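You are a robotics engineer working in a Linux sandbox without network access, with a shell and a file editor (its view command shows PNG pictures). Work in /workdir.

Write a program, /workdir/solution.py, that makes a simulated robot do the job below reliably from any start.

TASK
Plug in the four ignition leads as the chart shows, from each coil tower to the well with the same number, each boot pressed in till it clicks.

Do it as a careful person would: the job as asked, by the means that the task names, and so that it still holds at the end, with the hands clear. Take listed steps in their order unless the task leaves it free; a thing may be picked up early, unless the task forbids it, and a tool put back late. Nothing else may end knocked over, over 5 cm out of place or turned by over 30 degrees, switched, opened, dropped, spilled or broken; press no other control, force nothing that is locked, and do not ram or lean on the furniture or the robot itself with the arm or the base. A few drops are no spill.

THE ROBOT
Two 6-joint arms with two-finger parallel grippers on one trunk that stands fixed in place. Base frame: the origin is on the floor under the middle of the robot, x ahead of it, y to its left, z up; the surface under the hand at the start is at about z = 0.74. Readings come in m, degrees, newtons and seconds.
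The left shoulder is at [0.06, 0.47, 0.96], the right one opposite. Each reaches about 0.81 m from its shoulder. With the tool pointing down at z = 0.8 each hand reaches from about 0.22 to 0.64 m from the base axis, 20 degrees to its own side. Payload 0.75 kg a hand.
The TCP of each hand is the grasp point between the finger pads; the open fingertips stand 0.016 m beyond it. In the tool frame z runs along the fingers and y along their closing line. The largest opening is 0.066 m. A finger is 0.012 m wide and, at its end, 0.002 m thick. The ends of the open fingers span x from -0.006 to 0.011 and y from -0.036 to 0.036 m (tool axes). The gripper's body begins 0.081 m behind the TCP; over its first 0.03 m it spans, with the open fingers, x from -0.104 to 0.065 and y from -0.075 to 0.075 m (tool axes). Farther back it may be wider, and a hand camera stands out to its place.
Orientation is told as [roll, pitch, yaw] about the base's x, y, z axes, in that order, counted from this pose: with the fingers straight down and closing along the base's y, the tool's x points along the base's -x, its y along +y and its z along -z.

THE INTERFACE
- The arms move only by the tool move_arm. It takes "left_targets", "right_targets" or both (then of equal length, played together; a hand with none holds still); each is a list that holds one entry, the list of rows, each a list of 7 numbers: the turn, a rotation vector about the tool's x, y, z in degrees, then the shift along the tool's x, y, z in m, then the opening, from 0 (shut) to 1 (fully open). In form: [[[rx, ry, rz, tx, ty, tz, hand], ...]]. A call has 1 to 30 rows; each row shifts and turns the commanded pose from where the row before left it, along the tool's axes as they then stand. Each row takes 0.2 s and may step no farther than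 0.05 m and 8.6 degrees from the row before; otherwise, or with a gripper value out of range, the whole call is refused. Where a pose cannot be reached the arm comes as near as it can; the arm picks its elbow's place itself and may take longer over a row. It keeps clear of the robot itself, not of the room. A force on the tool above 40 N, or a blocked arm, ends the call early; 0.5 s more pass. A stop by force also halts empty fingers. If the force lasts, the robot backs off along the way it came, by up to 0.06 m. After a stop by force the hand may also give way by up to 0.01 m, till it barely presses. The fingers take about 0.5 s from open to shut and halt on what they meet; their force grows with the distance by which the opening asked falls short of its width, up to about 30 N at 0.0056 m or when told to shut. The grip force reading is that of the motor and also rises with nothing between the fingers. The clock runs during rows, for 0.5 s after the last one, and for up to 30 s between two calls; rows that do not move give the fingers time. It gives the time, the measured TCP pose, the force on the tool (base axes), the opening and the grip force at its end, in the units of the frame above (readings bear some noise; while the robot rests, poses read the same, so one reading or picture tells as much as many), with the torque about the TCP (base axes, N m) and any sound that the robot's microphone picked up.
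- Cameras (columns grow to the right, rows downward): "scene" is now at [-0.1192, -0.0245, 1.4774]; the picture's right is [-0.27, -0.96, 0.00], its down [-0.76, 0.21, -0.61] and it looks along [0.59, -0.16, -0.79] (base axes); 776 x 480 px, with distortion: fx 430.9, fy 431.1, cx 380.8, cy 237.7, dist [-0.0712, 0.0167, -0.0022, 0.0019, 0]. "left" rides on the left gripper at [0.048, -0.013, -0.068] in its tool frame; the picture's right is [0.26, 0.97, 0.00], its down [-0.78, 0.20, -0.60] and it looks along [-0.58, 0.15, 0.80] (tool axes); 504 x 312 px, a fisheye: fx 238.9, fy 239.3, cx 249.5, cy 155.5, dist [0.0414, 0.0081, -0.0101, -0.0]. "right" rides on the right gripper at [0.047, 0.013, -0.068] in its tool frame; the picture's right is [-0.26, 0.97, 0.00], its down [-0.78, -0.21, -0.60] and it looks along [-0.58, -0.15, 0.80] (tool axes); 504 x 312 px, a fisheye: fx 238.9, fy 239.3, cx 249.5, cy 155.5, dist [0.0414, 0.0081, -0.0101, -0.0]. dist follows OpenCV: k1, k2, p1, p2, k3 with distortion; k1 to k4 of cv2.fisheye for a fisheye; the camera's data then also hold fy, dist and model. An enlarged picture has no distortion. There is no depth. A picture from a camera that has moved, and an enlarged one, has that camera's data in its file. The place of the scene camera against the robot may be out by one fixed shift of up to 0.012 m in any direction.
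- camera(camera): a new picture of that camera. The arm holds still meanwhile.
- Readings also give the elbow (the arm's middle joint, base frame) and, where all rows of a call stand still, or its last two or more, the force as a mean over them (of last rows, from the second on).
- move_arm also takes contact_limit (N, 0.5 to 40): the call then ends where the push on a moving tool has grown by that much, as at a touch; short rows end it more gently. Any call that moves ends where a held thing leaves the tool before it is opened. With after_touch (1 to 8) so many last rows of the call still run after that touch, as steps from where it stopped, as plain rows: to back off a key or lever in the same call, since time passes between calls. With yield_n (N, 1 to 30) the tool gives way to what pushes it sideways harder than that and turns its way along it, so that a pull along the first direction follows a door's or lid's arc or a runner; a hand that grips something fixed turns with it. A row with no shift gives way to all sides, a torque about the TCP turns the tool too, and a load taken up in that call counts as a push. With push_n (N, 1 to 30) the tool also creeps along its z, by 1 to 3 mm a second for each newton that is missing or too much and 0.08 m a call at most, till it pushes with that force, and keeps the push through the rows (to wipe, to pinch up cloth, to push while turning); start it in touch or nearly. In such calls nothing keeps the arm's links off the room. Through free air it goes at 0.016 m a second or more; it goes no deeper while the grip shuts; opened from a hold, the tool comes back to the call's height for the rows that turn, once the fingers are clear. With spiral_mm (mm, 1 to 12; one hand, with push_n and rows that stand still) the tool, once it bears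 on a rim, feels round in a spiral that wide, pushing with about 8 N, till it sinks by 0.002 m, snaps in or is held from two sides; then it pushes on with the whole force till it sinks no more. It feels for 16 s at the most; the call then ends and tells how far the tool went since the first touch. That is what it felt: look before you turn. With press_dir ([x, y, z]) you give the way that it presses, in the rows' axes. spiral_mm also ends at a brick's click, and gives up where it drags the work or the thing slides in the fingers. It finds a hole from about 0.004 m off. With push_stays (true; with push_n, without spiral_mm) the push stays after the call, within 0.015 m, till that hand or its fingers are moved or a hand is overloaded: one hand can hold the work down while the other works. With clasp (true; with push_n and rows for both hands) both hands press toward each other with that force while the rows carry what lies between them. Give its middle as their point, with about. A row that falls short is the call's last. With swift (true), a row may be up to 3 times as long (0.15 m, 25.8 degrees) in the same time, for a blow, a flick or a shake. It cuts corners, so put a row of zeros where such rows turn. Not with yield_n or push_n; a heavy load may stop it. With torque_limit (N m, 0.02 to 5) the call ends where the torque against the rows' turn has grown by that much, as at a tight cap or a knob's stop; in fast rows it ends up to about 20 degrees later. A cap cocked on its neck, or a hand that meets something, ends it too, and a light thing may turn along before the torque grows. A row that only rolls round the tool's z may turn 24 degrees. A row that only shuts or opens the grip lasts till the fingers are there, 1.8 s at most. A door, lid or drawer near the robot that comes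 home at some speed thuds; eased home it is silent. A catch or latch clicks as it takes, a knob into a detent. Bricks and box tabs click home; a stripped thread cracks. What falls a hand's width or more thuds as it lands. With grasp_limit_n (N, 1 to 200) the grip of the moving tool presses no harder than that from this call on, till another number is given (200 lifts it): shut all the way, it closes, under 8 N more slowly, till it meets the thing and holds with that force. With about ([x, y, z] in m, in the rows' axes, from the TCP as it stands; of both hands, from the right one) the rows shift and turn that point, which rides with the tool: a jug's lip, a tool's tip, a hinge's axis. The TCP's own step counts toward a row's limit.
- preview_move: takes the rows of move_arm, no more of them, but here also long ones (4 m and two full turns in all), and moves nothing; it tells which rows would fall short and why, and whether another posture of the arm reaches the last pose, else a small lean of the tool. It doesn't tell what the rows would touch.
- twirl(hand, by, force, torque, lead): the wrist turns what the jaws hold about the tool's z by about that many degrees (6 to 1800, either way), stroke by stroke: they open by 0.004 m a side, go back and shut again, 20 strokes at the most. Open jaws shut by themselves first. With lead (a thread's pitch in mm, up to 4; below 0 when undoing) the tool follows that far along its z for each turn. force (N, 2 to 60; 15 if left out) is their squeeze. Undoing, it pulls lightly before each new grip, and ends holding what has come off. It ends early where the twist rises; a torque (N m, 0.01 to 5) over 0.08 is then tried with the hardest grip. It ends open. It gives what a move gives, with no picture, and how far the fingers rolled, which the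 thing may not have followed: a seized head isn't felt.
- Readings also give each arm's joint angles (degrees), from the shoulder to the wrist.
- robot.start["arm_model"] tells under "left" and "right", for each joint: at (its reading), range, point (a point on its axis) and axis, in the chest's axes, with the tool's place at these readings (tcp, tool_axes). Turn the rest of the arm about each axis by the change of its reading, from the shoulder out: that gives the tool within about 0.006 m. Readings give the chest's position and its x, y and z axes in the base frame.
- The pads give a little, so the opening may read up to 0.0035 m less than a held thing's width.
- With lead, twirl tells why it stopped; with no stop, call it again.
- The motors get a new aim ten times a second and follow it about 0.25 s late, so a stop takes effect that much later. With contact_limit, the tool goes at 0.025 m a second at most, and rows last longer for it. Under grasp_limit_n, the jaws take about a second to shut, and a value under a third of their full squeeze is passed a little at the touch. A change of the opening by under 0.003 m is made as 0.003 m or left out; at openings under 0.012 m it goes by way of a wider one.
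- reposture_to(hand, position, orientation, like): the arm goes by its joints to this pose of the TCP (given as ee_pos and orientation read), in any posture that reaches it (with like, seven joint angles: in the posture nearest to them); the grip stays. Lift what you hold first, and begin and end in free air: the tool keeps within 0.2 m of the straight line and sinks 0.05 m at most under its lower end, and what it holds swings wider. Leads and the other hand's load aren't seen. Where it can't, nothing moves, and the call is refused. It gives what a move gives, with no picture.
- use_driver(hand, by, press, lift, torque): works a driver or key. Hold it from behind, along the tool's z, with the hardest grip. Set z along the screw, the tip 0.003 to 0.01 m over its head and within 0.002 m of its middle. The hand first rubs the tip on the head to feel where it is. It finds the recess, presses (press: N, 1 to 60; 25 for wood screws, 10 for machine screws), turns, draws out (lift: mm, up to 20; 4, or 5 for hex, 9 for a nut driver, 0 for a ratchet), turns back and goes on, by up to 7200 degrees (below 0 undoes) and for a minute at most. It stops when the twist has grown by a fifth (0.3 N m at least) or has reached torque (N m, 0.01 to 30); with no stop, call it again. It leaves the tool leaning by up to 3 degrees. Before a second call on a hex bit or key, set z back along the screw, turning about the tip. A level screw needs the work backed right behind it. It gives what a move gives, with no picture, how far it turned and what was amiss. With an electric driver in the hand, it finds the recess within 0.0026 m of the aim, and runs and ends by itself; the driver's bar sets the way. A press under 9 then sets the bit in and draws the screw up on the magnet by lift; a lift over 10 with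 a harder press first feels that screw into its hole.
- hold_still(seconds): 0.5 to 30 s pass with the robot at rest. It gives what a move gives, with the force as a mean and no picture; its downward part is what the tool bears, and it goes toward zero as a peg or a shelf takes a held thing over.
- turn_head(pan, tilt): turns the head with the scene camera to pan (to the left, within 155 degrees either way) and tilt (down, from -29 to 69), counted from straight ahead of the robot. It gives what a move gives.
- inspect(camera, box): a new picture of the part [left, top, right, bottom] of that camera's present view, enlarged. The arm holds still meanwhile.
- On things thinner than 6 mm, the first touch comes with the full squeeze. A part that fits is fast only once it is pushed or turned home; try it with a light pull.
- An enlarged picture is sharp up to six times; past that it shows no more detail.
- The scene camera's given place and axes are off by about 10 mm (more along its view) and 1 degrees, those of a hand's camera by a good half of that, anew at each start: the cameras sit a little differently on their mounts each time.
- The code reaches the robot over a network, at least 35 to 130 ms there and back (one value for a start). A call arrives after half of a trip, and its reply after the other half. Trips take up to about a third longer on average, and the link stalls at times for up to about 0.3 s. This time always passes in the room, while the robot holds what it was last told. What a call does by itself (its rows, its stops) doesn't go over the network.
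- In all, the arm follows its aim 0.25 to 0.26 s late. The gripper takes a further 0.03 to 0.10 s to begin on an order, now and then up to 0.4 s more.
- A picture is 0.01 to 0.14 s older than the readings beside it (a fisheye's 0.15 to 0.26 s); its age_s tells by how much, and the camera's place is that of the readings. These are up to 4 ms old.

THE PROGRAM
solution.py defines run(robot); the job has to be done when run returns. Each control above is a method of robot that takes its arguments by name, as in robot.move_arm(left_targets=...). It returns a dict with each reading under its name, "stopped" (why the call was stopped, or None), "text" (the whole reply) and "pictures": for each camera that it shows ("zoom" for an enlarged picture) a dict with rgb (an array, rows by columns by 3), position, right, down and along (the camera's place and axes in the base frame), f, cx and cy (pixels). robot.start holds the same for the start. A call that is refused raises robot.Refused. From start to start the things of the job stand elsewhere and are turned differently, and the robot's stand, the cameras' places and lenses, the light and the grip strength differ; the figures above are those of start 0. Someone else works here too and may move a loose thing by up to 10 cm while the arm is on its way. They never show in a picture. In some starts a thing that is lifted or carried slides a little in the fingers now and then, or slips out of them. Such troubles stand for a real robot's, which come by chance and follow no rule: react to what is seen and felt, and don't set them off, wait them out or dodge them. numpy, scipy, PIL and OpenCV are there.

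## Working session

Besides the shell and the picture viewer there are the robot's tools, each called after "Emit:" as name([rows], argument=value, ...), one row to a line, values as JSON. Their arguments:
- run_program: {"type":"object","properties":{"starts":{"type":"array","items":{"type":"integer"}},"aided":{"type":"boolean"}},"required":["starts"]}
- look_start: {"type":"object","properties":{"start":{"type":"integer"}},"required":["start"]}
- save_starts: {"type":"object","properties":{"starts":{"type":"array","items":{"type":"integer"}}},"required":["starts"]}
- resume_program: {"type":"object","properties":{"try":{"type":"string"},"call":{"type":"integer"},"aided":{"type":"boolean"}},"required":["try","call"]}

Start 0 reads:
t: 0.0
left_ee_pos: [0.348, 0.0555, 0.9771]
left_orientation: [1.2, 0.8, -0.3]
left_contact_force: [0.0, -0.5, 0.2]
left_ft_torque: [-0.04, -0.04, -0.02]
left_gripper_width: 0.0661
left_finger_force: 0.0
left_joint angles: [55.2, 32.1, 0.0, 58.9, 0.0, 90.4, 54.8]
left_elbow: [0.1799, 0.2982, 1.1818]
right_ee_pos: [0.3658, -0.2018, 1.0427]
right_orientation: [-0.8, 0.9, 0.2]
right_contact_force: [0.1, -0.4, 0.1]
right_ft_torque: [0.0, -0.01, 0.01]
right_gripper_width: 0.0661
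right_finger_force: 0.0
right_joint angles: [41.3, 10.1, 0.0, 80.4, 0.0, 90.8, 41.0]
right_elbow: [0.1429, -0.3971, 1.2449]
chest position: [0.0001, 0.0001, 0.9601]
chest axes: [[1.0, 0.0, 0.0], [0.0, 1.0, 0.0], [0.0, 0.0, 1.0]]
head pan, tilt: [-15.6, 52.5]
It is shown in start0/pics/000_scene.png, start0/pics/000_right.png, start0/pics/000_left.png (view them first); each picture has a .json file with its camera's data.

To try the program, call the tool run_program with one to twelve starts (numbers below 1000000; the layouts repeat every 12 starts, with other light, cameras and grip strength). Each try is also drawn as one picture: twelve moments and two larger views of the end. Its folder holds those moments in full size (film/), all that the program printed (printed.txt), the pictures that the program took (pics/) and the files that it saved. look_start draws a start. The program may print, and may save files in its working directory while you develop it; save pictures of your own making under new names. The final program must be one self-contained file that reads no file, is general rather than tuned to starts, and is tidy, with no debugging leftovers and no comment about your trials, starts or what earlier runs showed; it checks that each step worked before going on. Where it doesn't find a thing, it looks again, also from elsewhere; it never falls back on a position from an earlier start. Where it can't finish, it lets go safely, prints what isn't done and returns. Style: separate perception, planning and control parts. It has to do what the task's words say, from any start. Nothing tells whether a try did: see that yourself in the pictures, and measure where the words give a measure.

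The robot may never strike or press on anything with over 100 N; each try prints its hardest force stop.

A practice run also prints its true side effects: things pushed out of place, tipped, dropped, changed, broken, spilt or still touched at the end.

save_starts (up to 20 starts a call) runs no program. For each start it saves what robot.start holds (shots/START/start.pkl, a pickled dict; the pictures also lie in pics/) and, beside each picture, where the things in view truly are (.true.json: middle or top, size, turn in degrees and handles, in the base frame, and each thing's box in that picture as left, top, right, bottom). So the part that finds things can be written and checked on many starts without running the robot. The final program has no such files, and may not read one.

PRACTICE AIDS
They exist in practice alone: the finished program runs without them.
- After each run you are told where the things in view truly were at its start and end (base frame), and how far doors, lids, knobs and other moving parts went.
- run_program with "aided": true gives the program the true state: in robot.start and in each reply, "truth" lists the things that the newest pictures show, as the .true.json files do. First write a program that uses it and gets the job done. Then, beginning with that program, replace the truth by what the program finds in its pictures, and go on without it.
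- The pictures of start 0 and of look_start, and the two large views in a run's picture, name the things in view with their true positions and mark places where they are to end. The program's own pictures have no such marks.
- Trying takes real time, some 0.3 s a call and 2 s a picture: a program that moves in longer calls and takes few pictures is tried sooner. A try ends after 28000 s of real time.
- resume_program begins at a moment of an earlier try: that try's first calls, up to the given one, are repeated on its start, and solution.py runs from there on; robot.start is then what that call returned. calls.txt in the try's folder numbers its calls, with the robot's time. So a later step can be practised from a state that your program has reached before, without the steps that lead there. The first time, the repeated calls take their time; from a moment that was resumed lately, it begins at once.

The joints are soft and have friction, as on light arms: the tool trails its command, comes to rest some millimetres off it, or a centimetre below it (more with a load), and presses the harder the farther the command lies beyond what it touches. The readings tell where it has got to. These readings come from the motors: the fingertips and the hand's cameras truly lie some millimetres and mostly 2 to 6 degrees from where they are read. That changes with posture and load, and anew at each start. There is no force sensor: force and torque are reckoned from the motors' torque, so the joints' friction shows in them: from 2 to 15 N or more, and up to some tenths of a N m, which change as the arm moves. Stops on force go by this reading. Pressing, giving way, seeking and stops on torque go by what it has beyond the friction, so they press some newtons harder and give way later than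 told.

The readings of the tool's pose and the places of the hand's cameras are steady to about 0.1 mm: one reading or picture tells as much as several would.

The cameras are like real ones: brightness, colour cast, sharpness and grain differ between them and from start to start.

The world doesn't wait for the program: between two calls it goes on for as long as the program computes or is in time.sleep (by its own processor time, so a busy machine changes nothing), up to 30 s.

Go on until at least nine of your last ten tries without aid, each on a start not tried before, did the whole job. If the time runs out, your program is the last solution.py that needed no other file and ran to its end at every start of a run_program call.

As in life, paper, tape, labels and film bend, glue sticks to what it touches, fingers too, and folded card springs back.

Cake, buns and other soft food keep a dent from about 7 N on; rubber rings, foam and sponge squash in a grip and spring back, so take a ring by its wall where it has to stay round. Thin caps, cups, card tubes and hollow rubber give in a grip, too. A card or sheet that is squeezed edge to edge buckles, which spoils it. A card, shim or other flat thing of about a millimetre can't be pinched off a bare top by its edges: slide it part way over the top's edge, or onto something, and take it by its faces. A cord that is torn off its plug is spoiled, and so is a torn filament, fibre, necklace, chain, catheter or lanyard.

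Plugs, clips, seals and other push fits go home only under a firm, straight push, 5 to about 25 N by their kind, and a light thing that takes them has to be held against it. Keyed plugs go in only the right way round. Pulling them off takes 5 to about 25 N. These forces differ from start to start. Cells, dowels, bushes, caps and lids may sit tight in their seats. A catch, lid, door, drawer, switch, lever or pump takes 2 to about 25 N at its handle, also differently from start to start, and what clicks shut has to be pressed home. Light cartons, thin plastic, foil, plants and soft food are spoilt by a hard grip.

```bash
cd /workdir; ls -laR . | head -50; cat start0/pics/*.json; nproc; free -g; python3 -c "import cv2, scipy, numpy; print(cv2.__version__, scipy.__version__, numpy.__version__)"
```

```text
.:
total 16
drwxr-xr-x  4 agent agent 4096 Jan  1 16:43 .
drwxr-xr-x 22 root  root  4096 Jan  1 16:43 ..
drwxr-xr-x  2 agent agent 4096 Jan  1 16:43 pics
drwxr-xr-x  3 agent agent 4096 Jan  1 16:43 start0

./pics:
total 8
drwxr-xr-x 2 agent agent 4096 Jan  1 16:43 .
drwxr-xr-x 4 agent agent 4096 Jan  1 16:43 ..

./start0:
total 12
drwxr-xr-x 3 agent agent 4096 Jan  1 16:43 .
drwxr-xr-x 4 agent agent 4096 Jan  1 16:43 ..
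drwxr-xr-x 2 agent agent 4096 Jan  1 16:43 pics

./start0/pics:
total 1032
drwxr-xr-x 2 agent agent   4096 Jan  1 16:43 .
drwxr-xr-x 3 agent agent   4096 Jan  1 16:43 ..
-rw-r--r-- 1 agent agent    267 Jan  1  1970 000_left.json
-rw-r--r-- 1 agent agent 254265 Jan  1  1970 000_left.png
-rw-r--r-- 1 agent agent    274 Jan  1  1970 000_right.json
-rw-r--r-- 1 agent agent 273931 Jan  1  1970 000_right.png
-rw-r--r-- 1 agent agent    279 Jan  1  1970 000_scene.json
-rw-r--r-- 1 agent agent 503200 Jan  1  1970 000_scene.png
{"position": [0.3002, 0.0423, 1.045], "right": [-0.2508, 0.9677, 0.0261], "down": [0.7853, 0.1876, 0.59], "along": [0.566, 0.1684, -0.807], "f": 238.9, "cx": 249.5, "cy": 155.5, "fy": 239.3, "dist": [0.0414, 0.0081, -0.0101, -0.0], "model": "fisheye", "age_s": 0.202}{"position": [0.3193, -0.1898, 1.1118], "right": [0.2522, 0.9676, -0.0168], "down": [0.7867, -0.1949, 0.5858], "along": [0.5635, -0.161, -0.8102], "f": 238.9, "cx": 249.5, "cy": 155.5, "fy": 239.3, "dist": [0.0414, 0.0081, -0.0101, -0.0], "model": "fisheye", "age_s": 0.217}{"position": [-0.1192, -0.0245, 1.4774], "right": [-0.2682, -0.9634, 0.0], "down": [-0.764, 0.2127, -0.6091], "along": [0.5868, -0.1633, -0.7931], "f": 430.9, "cx": 380.8, "cy": 237.7, "fy": 431.1, "dist": [-0.0712, 0.0167, -0.0022, 0.0019, 0], "model": "radial", "age_s": 0.023}2
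               total        used        free      shared  buff/cache   available
Mem:               3           0           3           0           0           3
Swap:              0           0           0
4.12.0 1.16.1 2.3.5
```

View /workdir/start0/pics/000_scene.png

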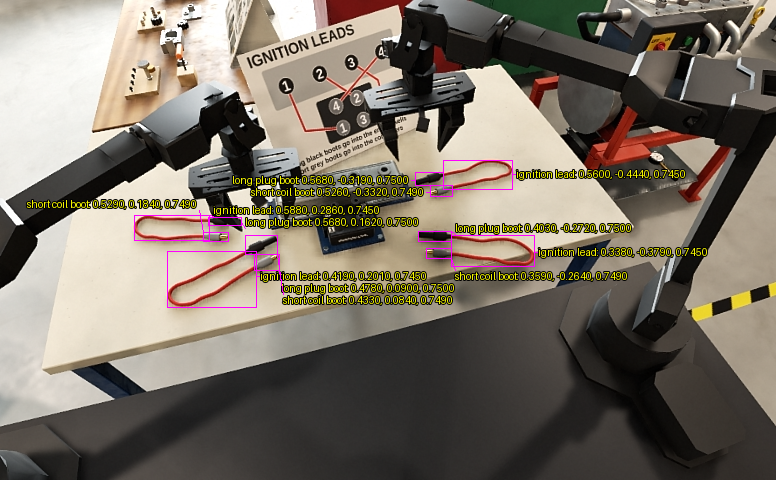

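View /workdir/start0/pics/000_right.png

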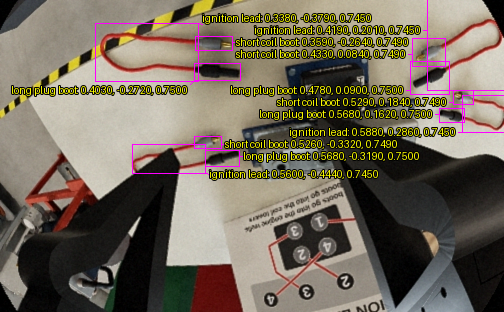

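View /workdir/start0/pics/000_left.png

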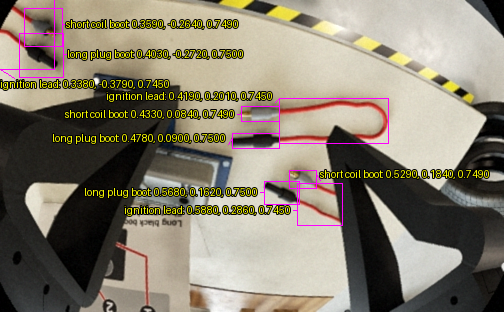

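Emit:
save_starts(starts=[0,1,2,3,4,5,6,7,8,9,10,11])

```text
shots/0: start.pkl, pics/000_scene.true.json, pics/000_right.true.json, pics/000_left.true.json
shots/1: start.pkl, pics/000_scene.true.json, pics/000_right.true.json, pics/000_left.true.json
shots/2: start.pkl, pics/000_scene.true.json, pics/000_right.true.json, pics/000_left.true.json
shots/3: start.pkl, pics/000_scene.true.json, pics/000_right.true.json, pics/000_left.true.json
shots/4: start.pkl, pics/000_scene.true.json, pics/000_right.true.json, pics/000_left.true.json
shots/5: start.pkl, pics/000_scene.true.json, pics/000_right.true.json, pics/000_left.true.json
shots/6: start.pkl, pics/000_scene.true.json, pics/000_right.true.json, pics/000_left.true.json
shots/7: start.pkl, pics/000_scene.true.json, pics/000_right.true.json, pics/000_left.true.json
shots/8: start.pkl, pics/000_scene.true.json, pics/000_right.true.json, pics/000_left.true.json
shots/9: start.pkl, pics/000_scene.true.json, pics/000_right.true.json, pics/000_left.true.json
shots/10: start.pkl, pics/000_scene.true.json, pics/000_right.true.json, pics/000_left.true.json
shots/11: start.pkl, pics/000_scene.true.json, pics/000_right.true.json, pics/000_left.true.json
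```

```bash
cd /workdir; ls -R shots/0; cat shots/0/pics/000_scene.true.json; echo; python3 -c "
import pickle
d=pickle.load(open('shots/0/start.pkl','rb'))
for k,v in d.items():
    if k=='pictures':
        for c,p in v.items(): print(c,{kk:(vv if kk!='rgb' else vv.shape) for kk,vv in p.items()})
    else: print(k,':',v)
"
```

```text
shots/0:
pics
start.pkl

shots/0/pics:
000_left.json
000_left.png
000_left.true.json
000_right.json
000_right.png
000_right.true.json
000_scene.json
000_scene.png
000_scene.true.json
{"time_s": 0.0, "things": [{"name": "ignition lead", "centre": [0.588, 0.286, 0.745], "corners": [[0.537, 0.207, 0.749], [0.578, 0.193, 0.75], [0.634, 0.353, 0.743], [0.601, 0.362, 0.743]], "top_z": 0.75, "box": [134, 215, 209, 240]}, {"name": "long plug boot", "centre": [0.568, 0.162, 0.75], "size": [0.021, 0.021, 0.07], "yaw": -21.0, "tilt": 90, "foot_top_z": [0.74, 0.761], "box": [208, 217, 241, 225]}, {"name": "short coil boot", "centre": [0.529, 0.184, 0.749], "size": [0.018, 0.018, 0.053], "yaw": -11.0, "tilt": 90, "foot_top_z": [0.74, 0.758], "box": [203, 232, 228, 241]}, {"name": "ignition lead", "centre": [0.419, 0.201, 0.745], "corners": [[0.381, 0.263, 0.743], [0.426, 0.108, 0.749], [0.467, 0.122, 0.75], [0.415, 0.283, 0.743]], "top_z": 0.75, "box": [167, 251, 256, 307]}, {"name": "long plug boot", "centre": [0.478, 0.09, 0.75], "size": [0.021, 0.021, 0.07], "yaw": 16.0, "tilt": 90, "foot_top_z": [0.74, 0.761], "box": [245, 235, 277, 254]}, {"name": "short coil boot", "centre": [0.433, 0.084, 0.749], "size": [0.018, 0.018, 0.053], "yaw": 26.0, "tilt": 90, "foot_top_z": [0.74, 0.758], "box": [254, 254, 279, 270]}, {"name": "ignition lead", "centre": [0.338, -0.379, 0.745], "corners": [[0.29, -0.444, 0.743], [0.321, -0.453, 0.744], [0.391, -0.303,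 0.75], [0.35, -0.287, 0.749]], "top_z": 0.75, "box": [451, 235, 534, 266]}, {"name": "long plug boot", "centre": [0.403, -0.272, 0.75], "size": [0.021, 0.021, 0.07], "yaw": -22.0, "tilt": 90, "foot_top_z": [0.74, 0.761], "box": [418, 231, 451, 241]}, {"name": "short coil boot", "centre": [0.359, -0.264, 0.749], "size": [0.018, 0.018, 0.053], "yaw": -20.0, "tilt": 90, "foot_top_z": [0.74, 0.758], "box": [426, 248, 451, 258]}, {"name": "ignition lead", "centre": [0.56, -0.444, 0.745], "corners": [[0.528, -0.356, 0.749], [0.547, -0.524, 0.743], [0.579, -0.518, 0.744], [0.572, -0.352, 0.75]], "top_z": 0.75, "box": [443, 160, 512, 189]}, {"name": "long plug boot", "centre": [0.568, -0.319, 0.75], "size": [0.021, 0.021, 0.07], "yaw": 5.0, "tilt": 90, "foot_top_z": [0.74, 0.761], "box": [415, 172, 443, 185]}, {"name": "short coil boot", "centre": [0.526, -0.332, 0.749], "size": [0.018, 0.018, 0.053], "yaw": 14.0, "tilt": 90, "foot_top_z": [0.74, 0.758], "box": [430, 185, 452, 196]}]}
stopped : None
text : t: 0.0
left_ee_pos: [0.348, 0.0555, 0.9771]
left_orientation: [1.2, 0.8, -0.3]
left_contact_force: [0.0, -0.5, 0.2]
left_ft_torque: [-0.04, -0.04, -0.02]
left_gripper_width: 0.0661
left_finger_force: 0.0
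left_joint angles: [55.2, 32.1, 0.0, 58.9, 0.0, 90.4, 54.8]
left_elbow: [0.1799, 0.2982, 1.1818]
right_ee_pos: [0.3658, -0.2018, 1.0427]
right_orientation: [-0.8, 0.9, 0.2]
right_contact_force: [0.1, -0.4, 0.1]
right_ft_torque: [0.0, -0.01, 0.01]
right_gripper_width: 0.0661
right_finger_force: 0.0
right_joint angles: [41.3, 10.1, 0.0, 80.4, 0.0, 90.8, 41.0]
right_elbow: [0.1429, -0.3971, 1.2449]
chest position: [0.0001, 0.0001, 0.9601]
chest axes: [[1.0, 0.0, 0.0], [0.0, 1.0, 0.0], [0.0, 0.0, 1.0]]
head pan, tilt: [-15.6, 52.5]
t : 0.0
left_ee_pos : [0.348, 0.0555, 0.9771]
left_orientation : [1.2, 0.8, -0.3]
left_contact_force : [0.0, -0.5, 0.2]
left_ft_torque : [-0.04, -0.04, -0.02]
left_gripper_width : 0.0661
left_finger_force : 0.0
left_joint angles : [55.2, 32.1, 0.0, 58.9, 0.0, 90.4, 54.8]
left_elbow : [0.1799, 0.2982, 1.1818]
right_ee_pos : [0.3658, -0.2018, 1.0427]
right_orientation : [-0.8, 0.9, 0.2]
right_contact_force : [0.1, -0.4, 0.1]
right_ft_torque : [0.0, -0.01, 0.01]
right_gripper_width : 0.0661
right_finger_force : 0.0
right_joint angles : [41.3, 10.1, 0.0, 80.4, 0.0, 90.8, 41.0]
right_elbow : [0.1429, -0.3971, 1.2449]
chest position : [0.0001, 0.0001, 0.9601]
chest axes : [[1.0, 0.0, 0.0], [0.0, 1.0, 0.0], [0.0, 0.0, 1.0]]
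head pan, tilt : [-15.6, 52.5]
scene {'position': array([-0.1192, -0.0245,  1.4774]), 'right': array([-0.2682, -0.9634,  0.    ]), 'down': array([-0.764 ,  0.2127, -0.6091]), 'along': array([ 0.5868, -0.1633, -0.7931]), 'f': 430.9, 'cx': 380.8, 'cy': 237.7, 'fy': 431.1, 'dist': array([-0.0712,  0.0167, -0.0022,  0.0019,  0.    ]), 'model': 'radial', 'age_s': 0.023, 'rgb': (480, 776, 3)}
right {'position': array([ 0.3193, -0.1898,  1.1118]), 'right': array([ 0.2522,  0.9676, -0.0168]), 'down': array([ 0.7867, -0.1949,  0.5858]), 'along': array([ 0.5635, -0.161 , -0.8102]), 'f': 238.9, 'cx': 249.5, 'cy': 155.5, 'fy': 239.3, 'dist': array([ 0.0414,  0.0081, -0.0101, -0.    ]), 'model': 'fisheye', 'age_s': 0.217, 'rgb': (312, 504, 3)}
left {'position': array([0.3002, 0.0423, 1.045 ]), 'right': array([-0.2508,  0.9677,  0.0261]), 'down': array([0.7853, 0.1876, 0.59  ]), 'along': array([ 0.566 ,  0.1684, -0.807 ]), 'f': 238.9, 'cx': 249.5, 'cy': 155.5, 'fy': 239.3, 'dist': array([ 0.0414,  0.0081, -0.0101, -0.    ]), 'model': 'fisheye', 'age_s': 0.202, 'rgb': (312, 504, 3)}
arm_model : {'left': {'at': [55.23, 32.11, 0.0, 58.95, -0.03, 90.41, 54.85], 'range': [[-175.0, 175.0], [-104.0, 70.0], [0.0, 0.0], [2.0, 178.0], [-175.0, 175.0], [-105.0, 126.0], [-175.0, 175.0]], 'point': [[0.06, 0.47, -0.0481], [0.06, 0.47, 0.0], [0.06, 0.47, 0.0], [0.1797, 0.2976, 0.2224], [0.2938, 0.1333, 0.2188], [0.3508, 0.0512, 0.2169], [0.3493, 0.0534, 0.1122]], 'axis': [[0.0, 0.0, -1.0], [0.8214, 0.5703, 0.0], [0.0, 0.0, 0.0], [0.8214, 0.5703, 0.0], [-0.5702, 0.8213, 0.0185], [0.8214, 0.5703, 0.0006], [0.0141, -0.0213, 0.9997]], 'slides': [False, False, False, False, False, False, False], 'tcp': [0.348, 0.0554, 0.0172], 'tool_axes': [[-0.9999, 0.0057, 0.0134], [0.006, 0.9998, 0.0212], [-0.0133, 0.0213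, -0.9997]]}, 'right': {'at': [41.28, 10.07, 0.0, 80.44, 0.02, 90.76, 41.05], 'range': [[-175.0, 175.0], [-104.0, 70.0], [0.0, 0.0], [2.0, 178.0], [-175.0, 175.0], [-105.0, 126.0], [-175.0, 175.0]], 'point': [[0.06, -0.47, -0.048], [0.06, -0.47, 0.0], [0.06, -0.47, 0.0], [0.1435, -0.3967, 0.285], [0.2938, -0.2648, 0.2832], [0.3689, -0.1988, 0.2822], [0.3672, -0.2003, 0.1775]], 'axis': [[0.0, 0.0, 1.0], [-0.6597, 0.7515, 0.0], [0.0, 0.0, 0.0], [-0.6597, 0.7515, 0.0], [0.7515, 0.6597, -0.009], [-0.6597, 0.7515, 0.0004], [-0.0169, -0.0144, -0.9998]], 'slides': [False, False, False, False, False, False, False], 'tcp': [0.3656, -0.2017, 0.0826], 'tool_axes': [[-0.9999, -0.0032, 0.0162], [-0.0034, 0.9999, -0.0143], [-0.0162, -0.0144, -0.9998]]}}
```

View /workdir/shots/0/pics/000_scene.png

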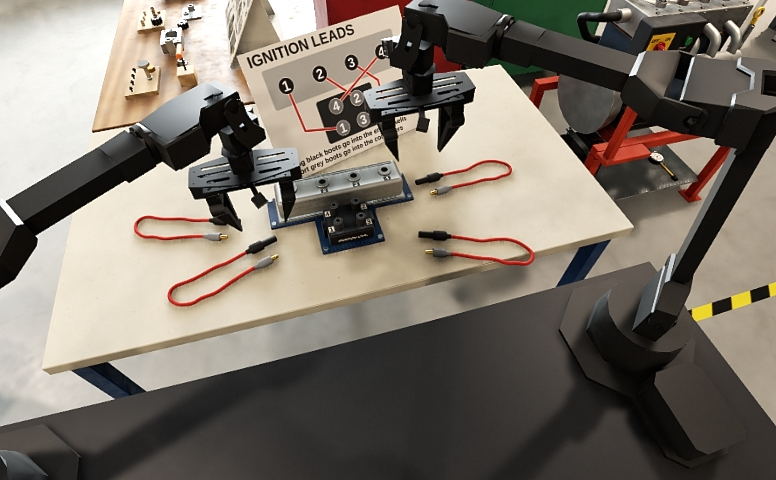

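```bash
cd /workdir; mkdir -p tmp; python3 -c "
from PIL import Image
for g in range(2):
    M=Image.new('RGB',(776*2,480*3))
    for i in range(6):
        M.paste(Image.open(f'shots/{g*6+i}/pics/000_scene.png'),((i%2)*776,(i//2)*480))
    M.save(f'tmp/m{g}.png')
"
```

```text
(no output)
```

View /workdir/tmp/m0.png

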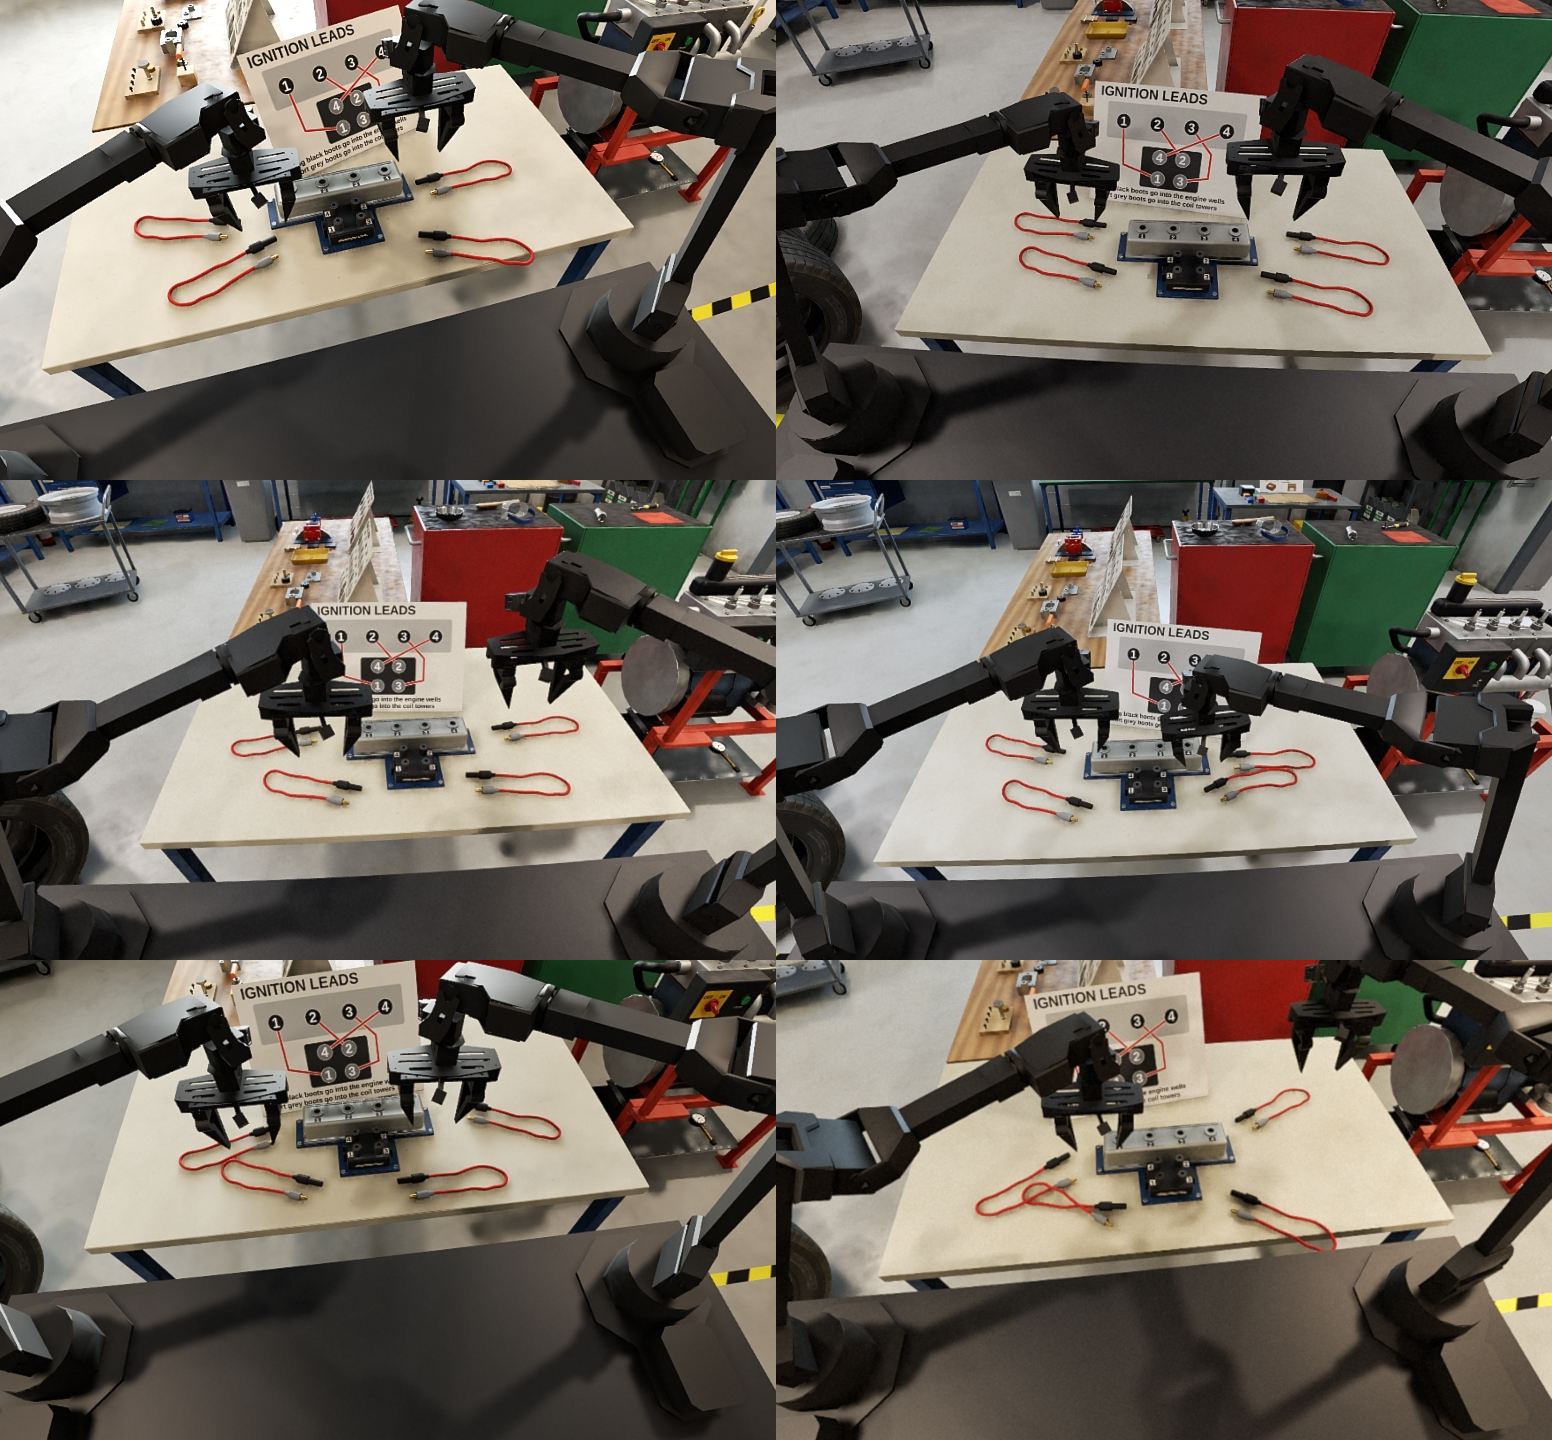

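View /workdir/tmp/m1.png

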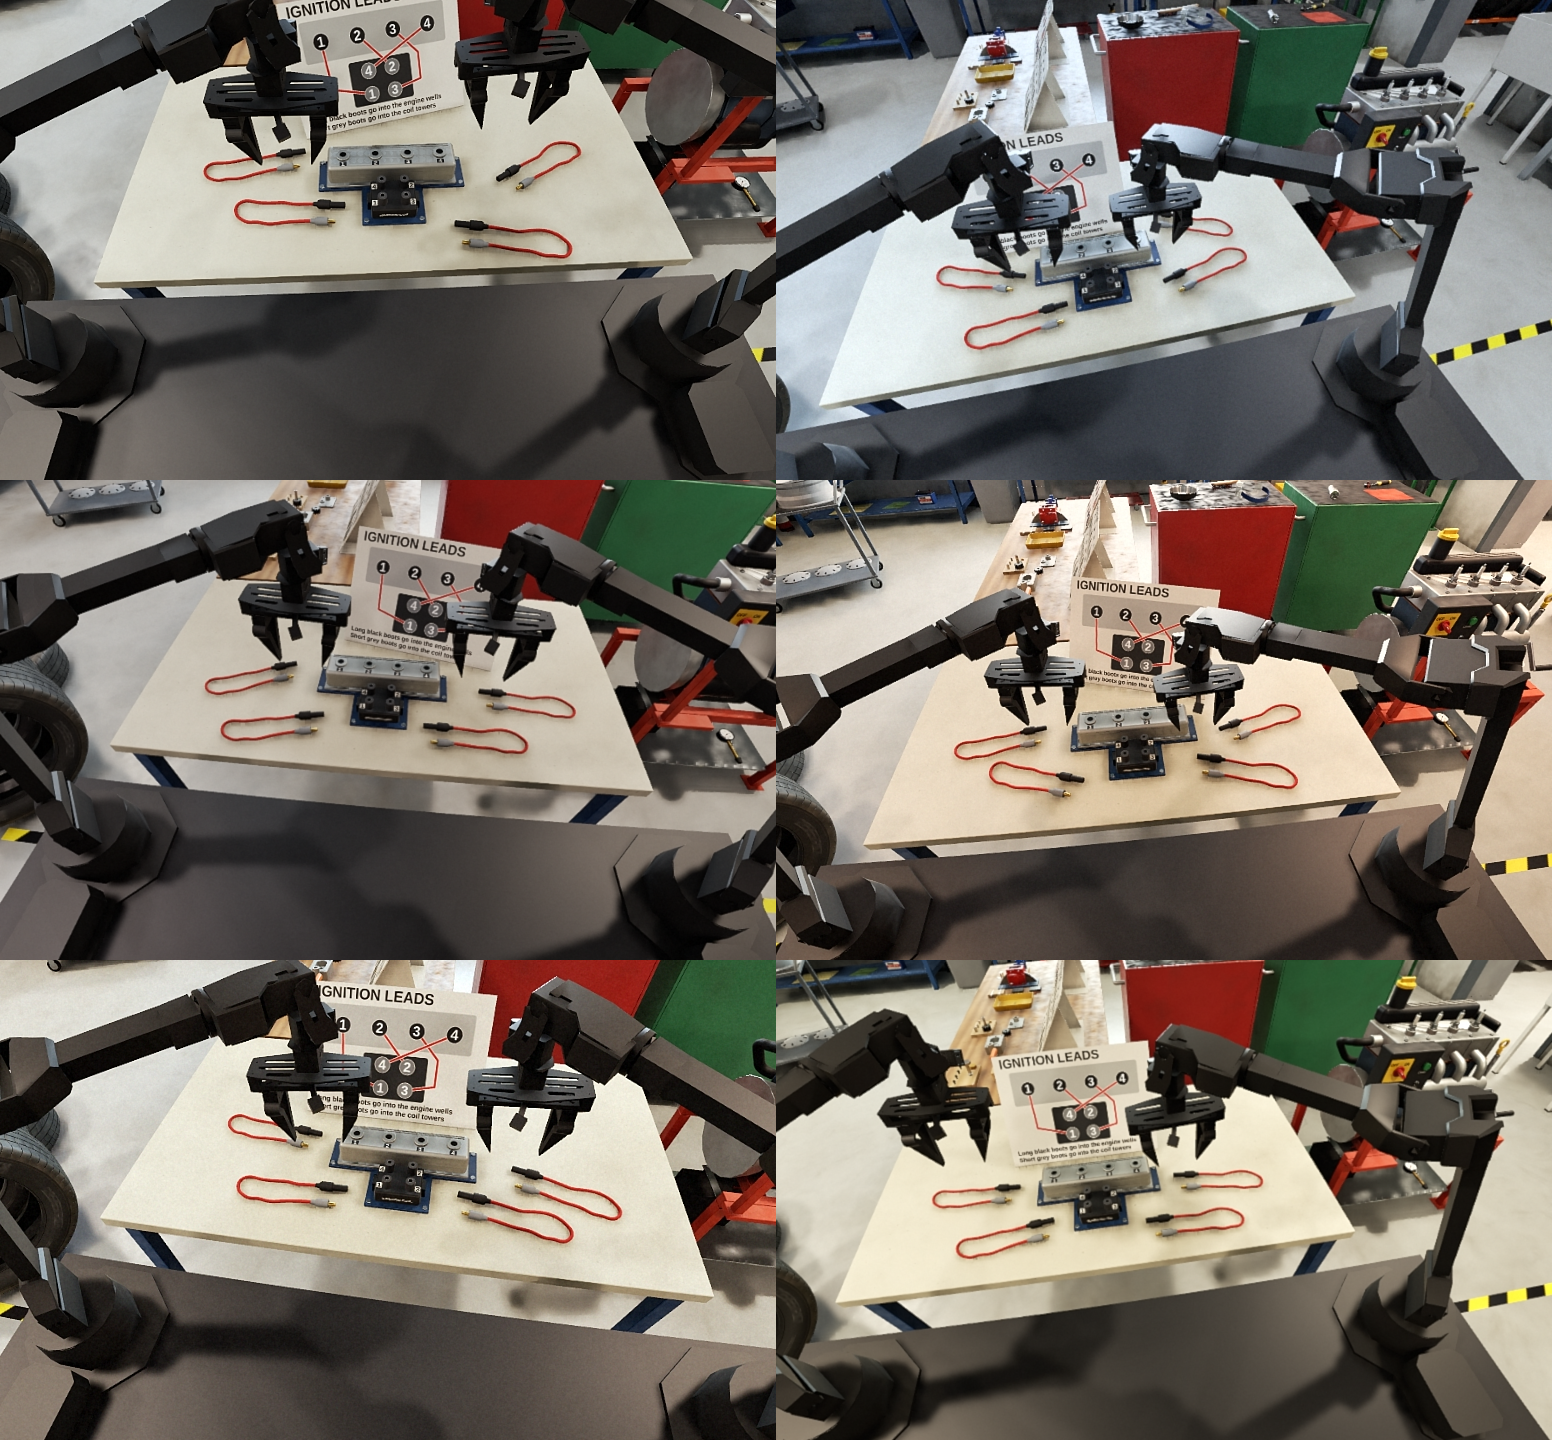

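```bash
cd /workdir; python3 - <<'E'
import json,pickle
for s in range(12):
    d=json.load(open(f'shots/{s}/pics/000_scene.true.json'))
    st=pickle.load(open(f'shots/{s}/start.pkl','rb'))
    print(s, st['left_ee_pos'], st['right_ee_pos'], st['pictures']['scene']['position'], st['head pan, tilt'], st['arm_model']['left']['point'][1], st['chest position'])
    print('   ',[(t['name'][0],t['centre'],t.get('yaw')) for t in d['things'] if 'boot' in t['name']])
E
cat > solution.py <<'E'
import numpy as np
from scipy.spatial.transform import Rotation as Rot
R0=np.diag([-1.,1,-1])
def rot_of(o): return Rot.from_euler('xyz',o,degrees=True).as_matrix()@R0
def run(robot):
    s=robot.start
    print(s.get('truth'))
    r=robot.reposture_to(hand='left',position=[0.35,0.35,1.05],orientation=[0,0,0]); print(r['text'])
    r=robot.reposture_to(hand='right',position=[0.35,-0.35,1.05],orientation=[0,0,0]); print(r['text'])
    r=robot.turn_head(pan=-5,tilt=50); print(r['text'], r['pictures'].keys())
    r=robot.camera(camera='scene'); print(r['text'])
    p=r['pictures']['scene']
    def proj(P):
        d=np.array(P)-p['position']; return p['cx']+p['f']*(d@p['right'])/(d@p['along']), p['cy']+p['f']*(d@p['down'])/(d@p['along'])
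    for P,w in [((0.5,-0.07,0.78),80),((0.44,-0.07,0.78),45),((0.42,0.10,0.75),50),((0.38,-0.28,0.75),50),((0.68,-0.07,0.88),110)]:
        u,v=proj(P)
        r=robot.inspect(camera='scene',box=[int(u-w),int(v-w*0.62),int(u+w),int(v+w*0.62)]); print(r['text'])
        print({k:(v if k!='rgb' else v.shape) for k,v in r['pictures']['zoom'].items()})
    r=robot.reposture_to(hand='left',position=[0.47,-0.05,0.93],orientation=[0,0,0]); print(r['text'])
    r=robot.camera(camera='left'); print(r['text'])
    r=robot.inspect(camera='left',box=[120,20,380,200]); print(r['text'])
    print({k:(v if k!='rgb' else v.shape) for k,v in r['pictures']['zoom'].items()})
    r=robot.move_arm(left_targets=[[[0,0,0,0,0,0,0]]*3]); print(r['text'], r['pictures'].keys(), r.keys())
    r=robot.camera(camera='left')
    r=robot.camera(camera='scene')
E
```

```text
0 [0.348, 0.0555, 0.9771] [0.3658, -0.2018, 1.0427] [-0.1192 -0.0245  1.4774] [-15.6, 52.5] [0.06, 0.47, 0.0] [0.0001, 0.0001, 0.9601]
    [('l', [0.568, 0.162, 0.75], -21.0), ('s', [0.529, 0.184, 0.749], -11.0), ('l', [0.478, 0.09, 0.75], 16.0), ('s', [0.433, 0.084, 0.749], 26.0), ('l', [0.403, -0.272, 0.75], -22.0), ('s', [0.359, -0.264, 0.749], -20.0), ('l', [0.568, -0.319, 0.75], 5.0), ('s', [0.526, -0.332, 0.749], 14.0)]
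1 [0.387, 0.1559, 0.9789] [0.3179, -0.1555, 1.0635] [-0.1105  0.005   1.4844] [3.0, 48.2] [0.06, 0.47, 0.0] [0.0001, 0.0, 0.9601]
    [('l', [0.581, 0.188, 0.75], -11.0), ('s', [0.539, 0.203, 0.749], -1.0), ('l', [0.439, 0.145, 0.75], -18.0), ('s', [0.4, 0.166, 0.749], -9.0), ('l', [0.434, -0.251, 0.75], -13.0), ('s', [0.389, -0.25, 0.749], -4.0), ('l', [0.563, -0.33, 0.75], -9.0), ('s', [0.518, -0.332, 0.749], 0.0)]
2 [0.2796, 0.074, 1.0576] [0.333, -0.2533, 1.0923] [-0.1046 -0.006   1.4931] [-3.3, 43.1] [0.06, 0.47, 0.0] [0.0001, 0.0001, 0.9599]
    [('l', [0.628, 0.168, 0.75], 8.0), ('s', [0.583, 0.169, 0.749], 17.0), ('l', [0.435, 0.061, 0.75], -18.0), ('s', [0.395, 0.082, 0.749], -9.0), ('l', [0.446, -0.258, 0.75], -6.0), ('s', [0.402, -0.263, 0.749], 4.0), ('l', [0.606, -0.362, 0.75], 7.0), ('s', [0.564, -0.377, 0.749], 17.0)]
3 [0.3318, 0.1222, 1.0294] [0.3352, -0.1074, 0.9784] [-0.1045 -0.0068  1.4935] [-3.7, 43.0] [0.06, 0.47, 0.0] [-0.0002, -0.0001, 0.9599]
    [('l', [0.571, 0.255, 0.75], -21.0), ('s', [0.532, 0.277, 0.749], -11.0), ('l', [0.395, 0.167, 0.75], -24.0), ('s', [0.357, 0.191, 0.749], -14.0), ('l', [0.433, -0.173, 0.75], 27.0), ('s', [0.398, -0.2, 0.749], 54.0), ('l', [0.529, -0.246, 0.75], -1.0), ('s', [0.486, -0.255, 0.749], 169.0)]
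4 [0.3246, 0.1404, 1.0074] [0.3183, -0.1529, 1.0274] [-0.1217 -0.0102  1.4716] [-6.8, 56.2] [0.06, 0.47, 0.0] [-0.0001, -0.0001, 0.9599]
    [('l', [0.582, 0.193, 0.75], 13.0), ('s', [0.537, 0.19, 0.749], 23.0), ('l', [0.418, 0.09, 0.75], -26.0), ('s', [0.382, 0.116, 0.749], -17.0), ('l', [0.393, -0.142, 0.75], 3.0), ('s', [0.35, -0.153, 0.749], 12.0), ('l', [0.594, -0.339, 0.75], -24.0), ('s', [0.55, -0.33, 0.749], -15.0)]
5 [0.3507, 0.0377, 0.9775] [0.4483, -0.3664, 1.0325] [-0.1186 -0.0095  1.4748] [-6.2, 54.1] [0.06, 0.47, 0.0] [0.0001, -0.0001, 0.96]
    [('l', [0.516, 0.156, 0.75], 31.0), ('s', [0.449, 0.135, 0.749], 5.0), ('l', [0.372, 0.035, 0.753], -39.0), ('s', [0.342, 0.054, 0.749], -32.0), ('l', [0.364, -0.262, 0.75], -33.0), ('s', [0.322, -0.245, 0.749], -34.0), ('l', [0.619, -0.325, 0.75], 29.0), ('s', [0.585, -0.355, 0.749], 38.0)]
6 [0.2687, 0.1085, 1.0685] [0.3009, -0.186, 1.0933] [-0.1226 -0.0047  1.4702] [-3.1, 57.2] [0.06, 0.47, 0.0] [-0.0002, 0.0001, 0.9601]
    [('l', [0.587, 0.185, 0.75], 6.0), ('s', [0.543, 0.188, 0.749], 16.0), ('l', [0.427, 0.089, 0.75], -7.0), ('s', [0.384, 0.102, 0.749], 3.0), ('l', [0.36, -0.211, 0.75], -11.0), ('s', [0.315, -0.212, 0.749], -2.0), ('l', [0.501, -0.322, 0.75], 31.0), ('s', [0.469, -0.353, 0.749], 40.0)]
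7 [0.2732, 0.0973, 1.0688] [0.3316, -0.1202, 1.0022] [-0.1109 -0.022   1.487 ] [-12.9, 46.6] [0.06, 0.47, 0.0] [-0.0, 0.0001, 0.9599]
    [('l', [0.516, 0.221, 0.75], -22.0), ('s', [0.477, 0.244, 0.749], -12.0), ('l', [0.394, 0.121, 0.75], 5.0), ('s', [0.349, 0.124, 0.749], 14.0), ('l', [0.421, -0.189, 0.75], 17.0), ('s', [0.382, -0.211, 0.749], 27.0), ('l', [0.652, -0.212, 0.75], -24.0), ('s', [0.608, -0.203, 0.749], -15.0)]
8 [0.314, 0.1639, 1.058] [0.3314, -0.121, 1.0415] [-0.1148  0.0087  1.4791] [5.4, 51.4] [0.06, 0.47, 0.0] [-0.0001, 0.0001, 0.96]
    [('l', [0.599, 0.317, 0.75], 20.0), ('s', [0.555, 0.309, 0.749], 29.0), ('l', [0.438, 0.216, 0.75], 10.0), ('s', [0.393, 0.215, 0.749], 20.0), ('l', [0.434, -0.091, 0.75], -1.0), ('s', [0.39, -0.1, 0.749], 9.0), ('l', [0.559, -0.231, 0.75], -3.0), ('s', [0.515, -0.238, 0.749], 6.0)]
9 [0.3265, 0.136, 1.029] [0.3326, -0.1167, 0.9793] [-0.1091 -0.012   1.487 ] [-7.0, 46.6] [0.06, 0.47, 0.0] [-0.0, -0.0002, 0.9601]
    [('l', [0.549, 0.268, 0.75], 6.0), ('s', [0.505, 0.27, 0.749], 16.0), ('l', [0.387, 0.161, 0.75], -21.0), ('s', [0.348, 0.183, 0.749], -11.0), ('l', [0.406, -0.185, 0.75], -17.0), ('s', [0.362, -0.181, 0.749], -8.0), ('l', [0.509, -0.26, 0.75], 17.0), ('s', [0.47, -0.283, 0.749], 27.0)]
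10 [0.3179, 0.1559, 1.057] [0.3334, -0.115, 1.0497] [-0.1157  0.0132  1.4786] [8.2, 51.7] [0.06, 0.47, 0.0] [-0.0, 0.0002, 0.9602]
    [('l', [0.618, 0.286, 0.75], -11.0), ('s', [0.576, 0.301, 0.749], -2.0), ('l', [0.458, 0.193, 0.75], -2.0), ('s', [0.414, 0.202, 0.749], 8.0), ('l', [0.474, -0.11, 0.75], -10.0), ('s', [0.429, -0.111, 0.749], -1.0), ('l', [0.561, -0.226, 0.75], -16.0), ('s', [0.516, -0.224, 0.749], -6.0)]
11 [0.3474, 0.2338, 1.0907] [0.3329, -0.1151, 1.0457] [-0.1133 -0.0132  1.4816] [-8.0, 49.9] [0.06, 0.47, 0.0] [-0.0001, -0.0, 0.96]
    [('l', [0.594, 0.298, 0.75], -6.0), ('s', [0.551, 0.31, 0.749], 3.0), ('l', [0.457, 0.202, 0.75], 6.0), ('s', [0.413, 0.204, 0.749], 16.0), ('l', [0.422, -0.096, 0.75], 0.0), ('s', [0.378, -0.105, 0.749], 9.0), ('l', [0.561, -0.191, 0.75], -7.0), ('s', [0.516, -0.195, 0.749], 2.0)]
```

Emit:
run_program(starts=[0], aided=true)

```text
start 0: the program crashed; ended at 5 s after 10 calls; force stops 0; side effects: none; picture: runs/002_start0/film.png
truly, at the start (base frame, m): ignition lead middle [0.588, 0.286, 0.745]; long plug boot middle [0.568, 0.162, 0.75], turned -21.0 degrees; short coil boot middle [0.529, 0.184, 0.749], turned -11.0 degrees; ignition lead middle [0.419, 0.201, 0.745]; long plug boot middle [0.478, 0.09, 0.75], turned 16.0 degrees; short coil boot middle [0.433, 0.084, 0.749], turned 26.0 degrees; ignition lead middle [0.338, -0.379, 0.745]; long plug boot middle [0.403, -0.272, 0.75], turned -22.0 degrees; short coil boot middle [0.359, -0.264, 0.749], turned -20.0 degrees; ignition lead middle [0.56, -0.444, 0.745]; long plug boot middle [0.568, -0.319, 0.75], turned 5.0 degrees; short coil boot middle [0.526, -0.332, 0.749], turned 14.0 degrees
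truly, at the end (base frame, m): ignition lead middle [0.588, 0.286, 0.745]; long plug boot middle [0.568, 0.162, 0.75], turned -21.0 degrees; short coil boot middle [0.529, 0.184, 0.749], turned -11.0 degrees; ignition lead middle [0.419, 0.201, 0.745]; long plug boot middle [0.478, 0.09, 0.75], turned 16.0 degrees; short coil boot middle [0.433, 0.084, 0.749], turned 26.0 degrees; ignition lead middle [0.338, -0.379, 0.745]; long plug boot middle [0.403, -0.272, 0.75], turned -22.0 degrees; short coil boot middle [0.359, -0.264, 0.749], turned -20.0 degrees; ignition lead middle [0.56, -0.444, 0.745]; long plug boot middle [0.568, -0.319, 0.75], turned 5.0 degrees; short coil boot middle [0.526, -0.332, 0.749], turned 14.0 degrees
ft_torque: [-0.03, 0.03, 0.01]
right_gripper_width: 0.0661
right_finger_force: 0.1
right_joint angles: [22.7, -7.4, 0.0, 101.6, 0.1, 87.3, 22.4]
right_elbow: [0.0789, -0.4621, 1.2649]
chest position: [0.0001, 0.0001, 0.9601]
chest axes: [[1.0, 0.0, 0.0], [0.0, 1.0, 0.0], [0.0, 0.0, 1.0]]
head pan, tilt: [-5.0, 50.0] dict_keys([])
taken
4.83 times; it has an f, cx and cy of its own
{'position': array([-0.1129, -0.0082,  1.4814]), 'right': array([-0.0863, -0.9963,  0.    ]), 'down': array([-0.7633,  0.0661, -0.6427]), 'along': array([ 0.6403, -0.0554, -0.7661]), 'f': 2083.2, 'cx': 372.6, 'cy': 289.5, 'age_s': 0.043, 'rgb': (481, 776, 3)}
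8.59 times; it has an f, cx and cy of its own
{'position': array([-0.1129, -0.0082,  1.4814]), 'right': array([-0.0863, -0.9963,  0.    ]), 'down': array([-0.7633,  0.0661, -0.6427]), 'along': array([ 0.6403, -0.0554, -0.7661]), 'f': 3699.6, 'cx': 334.8, 'cy': 143.2, 'age_s': 0.033, 'rgb': (481, 776, 3)}
7.66 times; it has an f, cx and cy of its own
{'position': array([-0.1129, -0.0082,  1.4814]), 'right': array([-0.0862, -0.9963,  0.    ]), 'down': array([-0.7633,  0.0661, -0.6427]), 'along': array([ 0.6403, -0.0554, -0.7661]), 'f': 3302.7, 'cx': 966.4, 'cy': -17.3, 'age_s': 0.036, 'rgb': (481, 776, 3)}
7.64 times; it has an f, cx and cy of its own
{'position': array([-0.1129, -0.0082,  1.4814]), 'right': array([-0.0862, -0.9963,  0.    ]), 'down': array([-0.7633,  0.0661, -0.6427]), 'along': array([ 0.6403, -0.0554, -0.7661]), 'f': 3294.2, 'cx': -460.6, 'cy': -40.5, 'age_s': 0.04, 'rgb': (481, 776, 3)}
3.45 times; it has an f, cx and cy of its own
{'position': array([-0.1129, -0.0082,  1.4814]), 'right': array([-0.0862, -0.9963,  0.    ]), 'down': array([-0.7633,  0.0661, -0.6427]), 'along': array([ 0.6403, -0.0554, -0.7661]), 'f': 1488.3, 'cx': 402.3, 'cy': 586.7, 'age_s': 0.029, 'rgb': (481, 776, 3)}
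Traceback (most recent call last):
  File "solution.py", line 19, in run
    r=robot.reposture_to(hand='left',position=[0.47,-0.05,0.93],orientation=[0,0,0]); print(r['text'])
Refused: it found no way there; nothing moved
```

```bash
cd /workdir; ls runs/002_start0 runs/002_start0/*/; cat runs/002_start0/calls.txt; head -50 runs/002_start0/printed.txt | cut -c1-300; python3 -c "
from PIL import Image
import glob
fs=sorted(glob.glob('runs/002_start0/pics/*zoom*.png'))
M=Image.new('RGB',(776*2,481*3))
for i,f in enumerate(fs): M.paste(Image.open(f),((i%2)*776,(i//2)*481))
M.paste(Image.open(sorted(glob.glob('runs/002_start0/pics/*scene*.png'))[-1]),(776,962))
M.save('tmp/a.png')
"
```

```text
runs/002_start0:
calls.txt
film
film.png
pics
printed.txt
solution.py

runs/002_start0/film/:
00_0s.png
01_0s.png
02_0s.png
03_4s.png
04_4s.png
05_4s.png
06_4s.png
07_4s.png
08_4s.png
09_5s.png
10_5s.png
11_5s.png

runs/002_start0/pics/:
000_left.json
000_left.png
000_right.json
000_right.png
000_scene.json
000_scene.png
004_scene.json
004_scene.png
005_zoom.json
005_zoom.png
006_zoom.json
006_zoom.png
007_zoom.json
007_zoom.png
008_zoom.json
008_zoom.png
009_zoom.json
009_zoom.png
1 1.6 s reposture_to
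2 2.8 s reposture_to
3 4.0 s turn_head
4 4.0 s camera
5 4.1 s inspect
6 4.2 s inspect
7 4.3 s inspect
8 4.4 s inspect
9 4.5 s inspect
[{'name': 'ignition lead', 'centre': [0.588, 0.286, 0.745], 'corners': [[0.537, 0.207, 0.749], [0.578, 0.193, 0.75], [0.634, 0.353, 0.743], [0.601, 0.362, 0.743]], 'top_z': 0.75}, {'name': 'long plug boot', 'centre': [0.568, 0.162, 0.75], 'size': [0.021, 0.021, 0.07], 'yaw': -21.0, 'tilt': 90, 'foot
t: 1.6
left_ee_pos: [0.3508, 0.3479, 1.0436]
left_orientation: [0.5, 1.2, -0.2]
left_contact_force: [2.2, -1.5, 1.1]
left_ft_torque: [-0.01, 0.03, 0.01]
left_gripper_width: 0.0661
left_finger_force: 0.1
left_joint angles: [22.8, -7.3, 0.0, 101.5, 0.0, 87.2, 22.5]
left_elbow: [0.0789, 0.4621, 1.265]
right_ee_pos: [0.3654, -0.2019, 1.0427]
right_orientation: [-0.9, 1.1, 0.2]
right_contact_force: [-0.8, -0.4, 1.0]
right_ft_torque: [0.04, -0.03, -0.01]
right_gripper_width: 0.0661
right_finger_force: 0.1
right_joint angles: [41.3, 10.1, 0.0, 80.4, 0.1, 90.9, 41.0]
right_elbow: [0.144, -0.3969, 1.245]
chest position: [0.0001, 0.0001, 0.9601]
chest axes: [[1.0, 0.0001, 0.0], [-0.0001, 1.0, 0.0], [0.0, 0.0, 1.0]]
head pan, tilt: [-15.6, 52.5]
t: 2.8
left_ee_pos: [0.3504, 0.3484, 1.0432]
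left_orientation: [0.5, 1.2, -0.3]
left_contact_force: [1.3, -0.4, 0.2]
left_ft_torque: [0.0, 0.03, 0.03]
left_gripper_width: 0.0661
left_finger_force: 0.0
left_joint angles: [22.7, -7.4, 0.0, 101.7, 0.0, 87.1, 22.3]
left_elbow: [0.0789, 0.4621, 1.265]
right_ee_pos: [0.3507, -0.3483, 1.0433]
right_orientation: [-0.5, 1.4, 0.1]
right_contact_force: [1.6, 1.5, 0.8]
right_ft_torque: [-0.03, 0.01, -0.02]
right_gripper_width: 0.0661
right_finger_force: 0.0
right_joint angles: [22.7, -7.2, 0.0, 101.4, 0.1, 87.3, 22.5]
right_elbow: [0.08, -0.4618, 1.2651]
chest position: [0.0001, 0.0001, 0.9601]
chest axes: [[1.0, -0.0001, 0.0], [0.0001, 1.0, 0.0], [0.0, 0.0, 1.0]]
head pan, tilt: [-15.6, 52.5]
t: 4.0
left_ee_pos: [0.3503, 0.3486, 1.0431]
left_orientation: [0.5, 1.3, -0.3]
left_contact_force: [1.8, -0.9, 1.0]
left_ft_torque: [0.0, 0.05, 0.03]
left_gripper_width: 0.0661
left_finger_force: 0.0
left_joint angles: [22.7, -7.4, 0.0, 101.7, 0.0, 87.1, 22.3]
left_elbow: [0.0789, 0.4621, 1.265]
```

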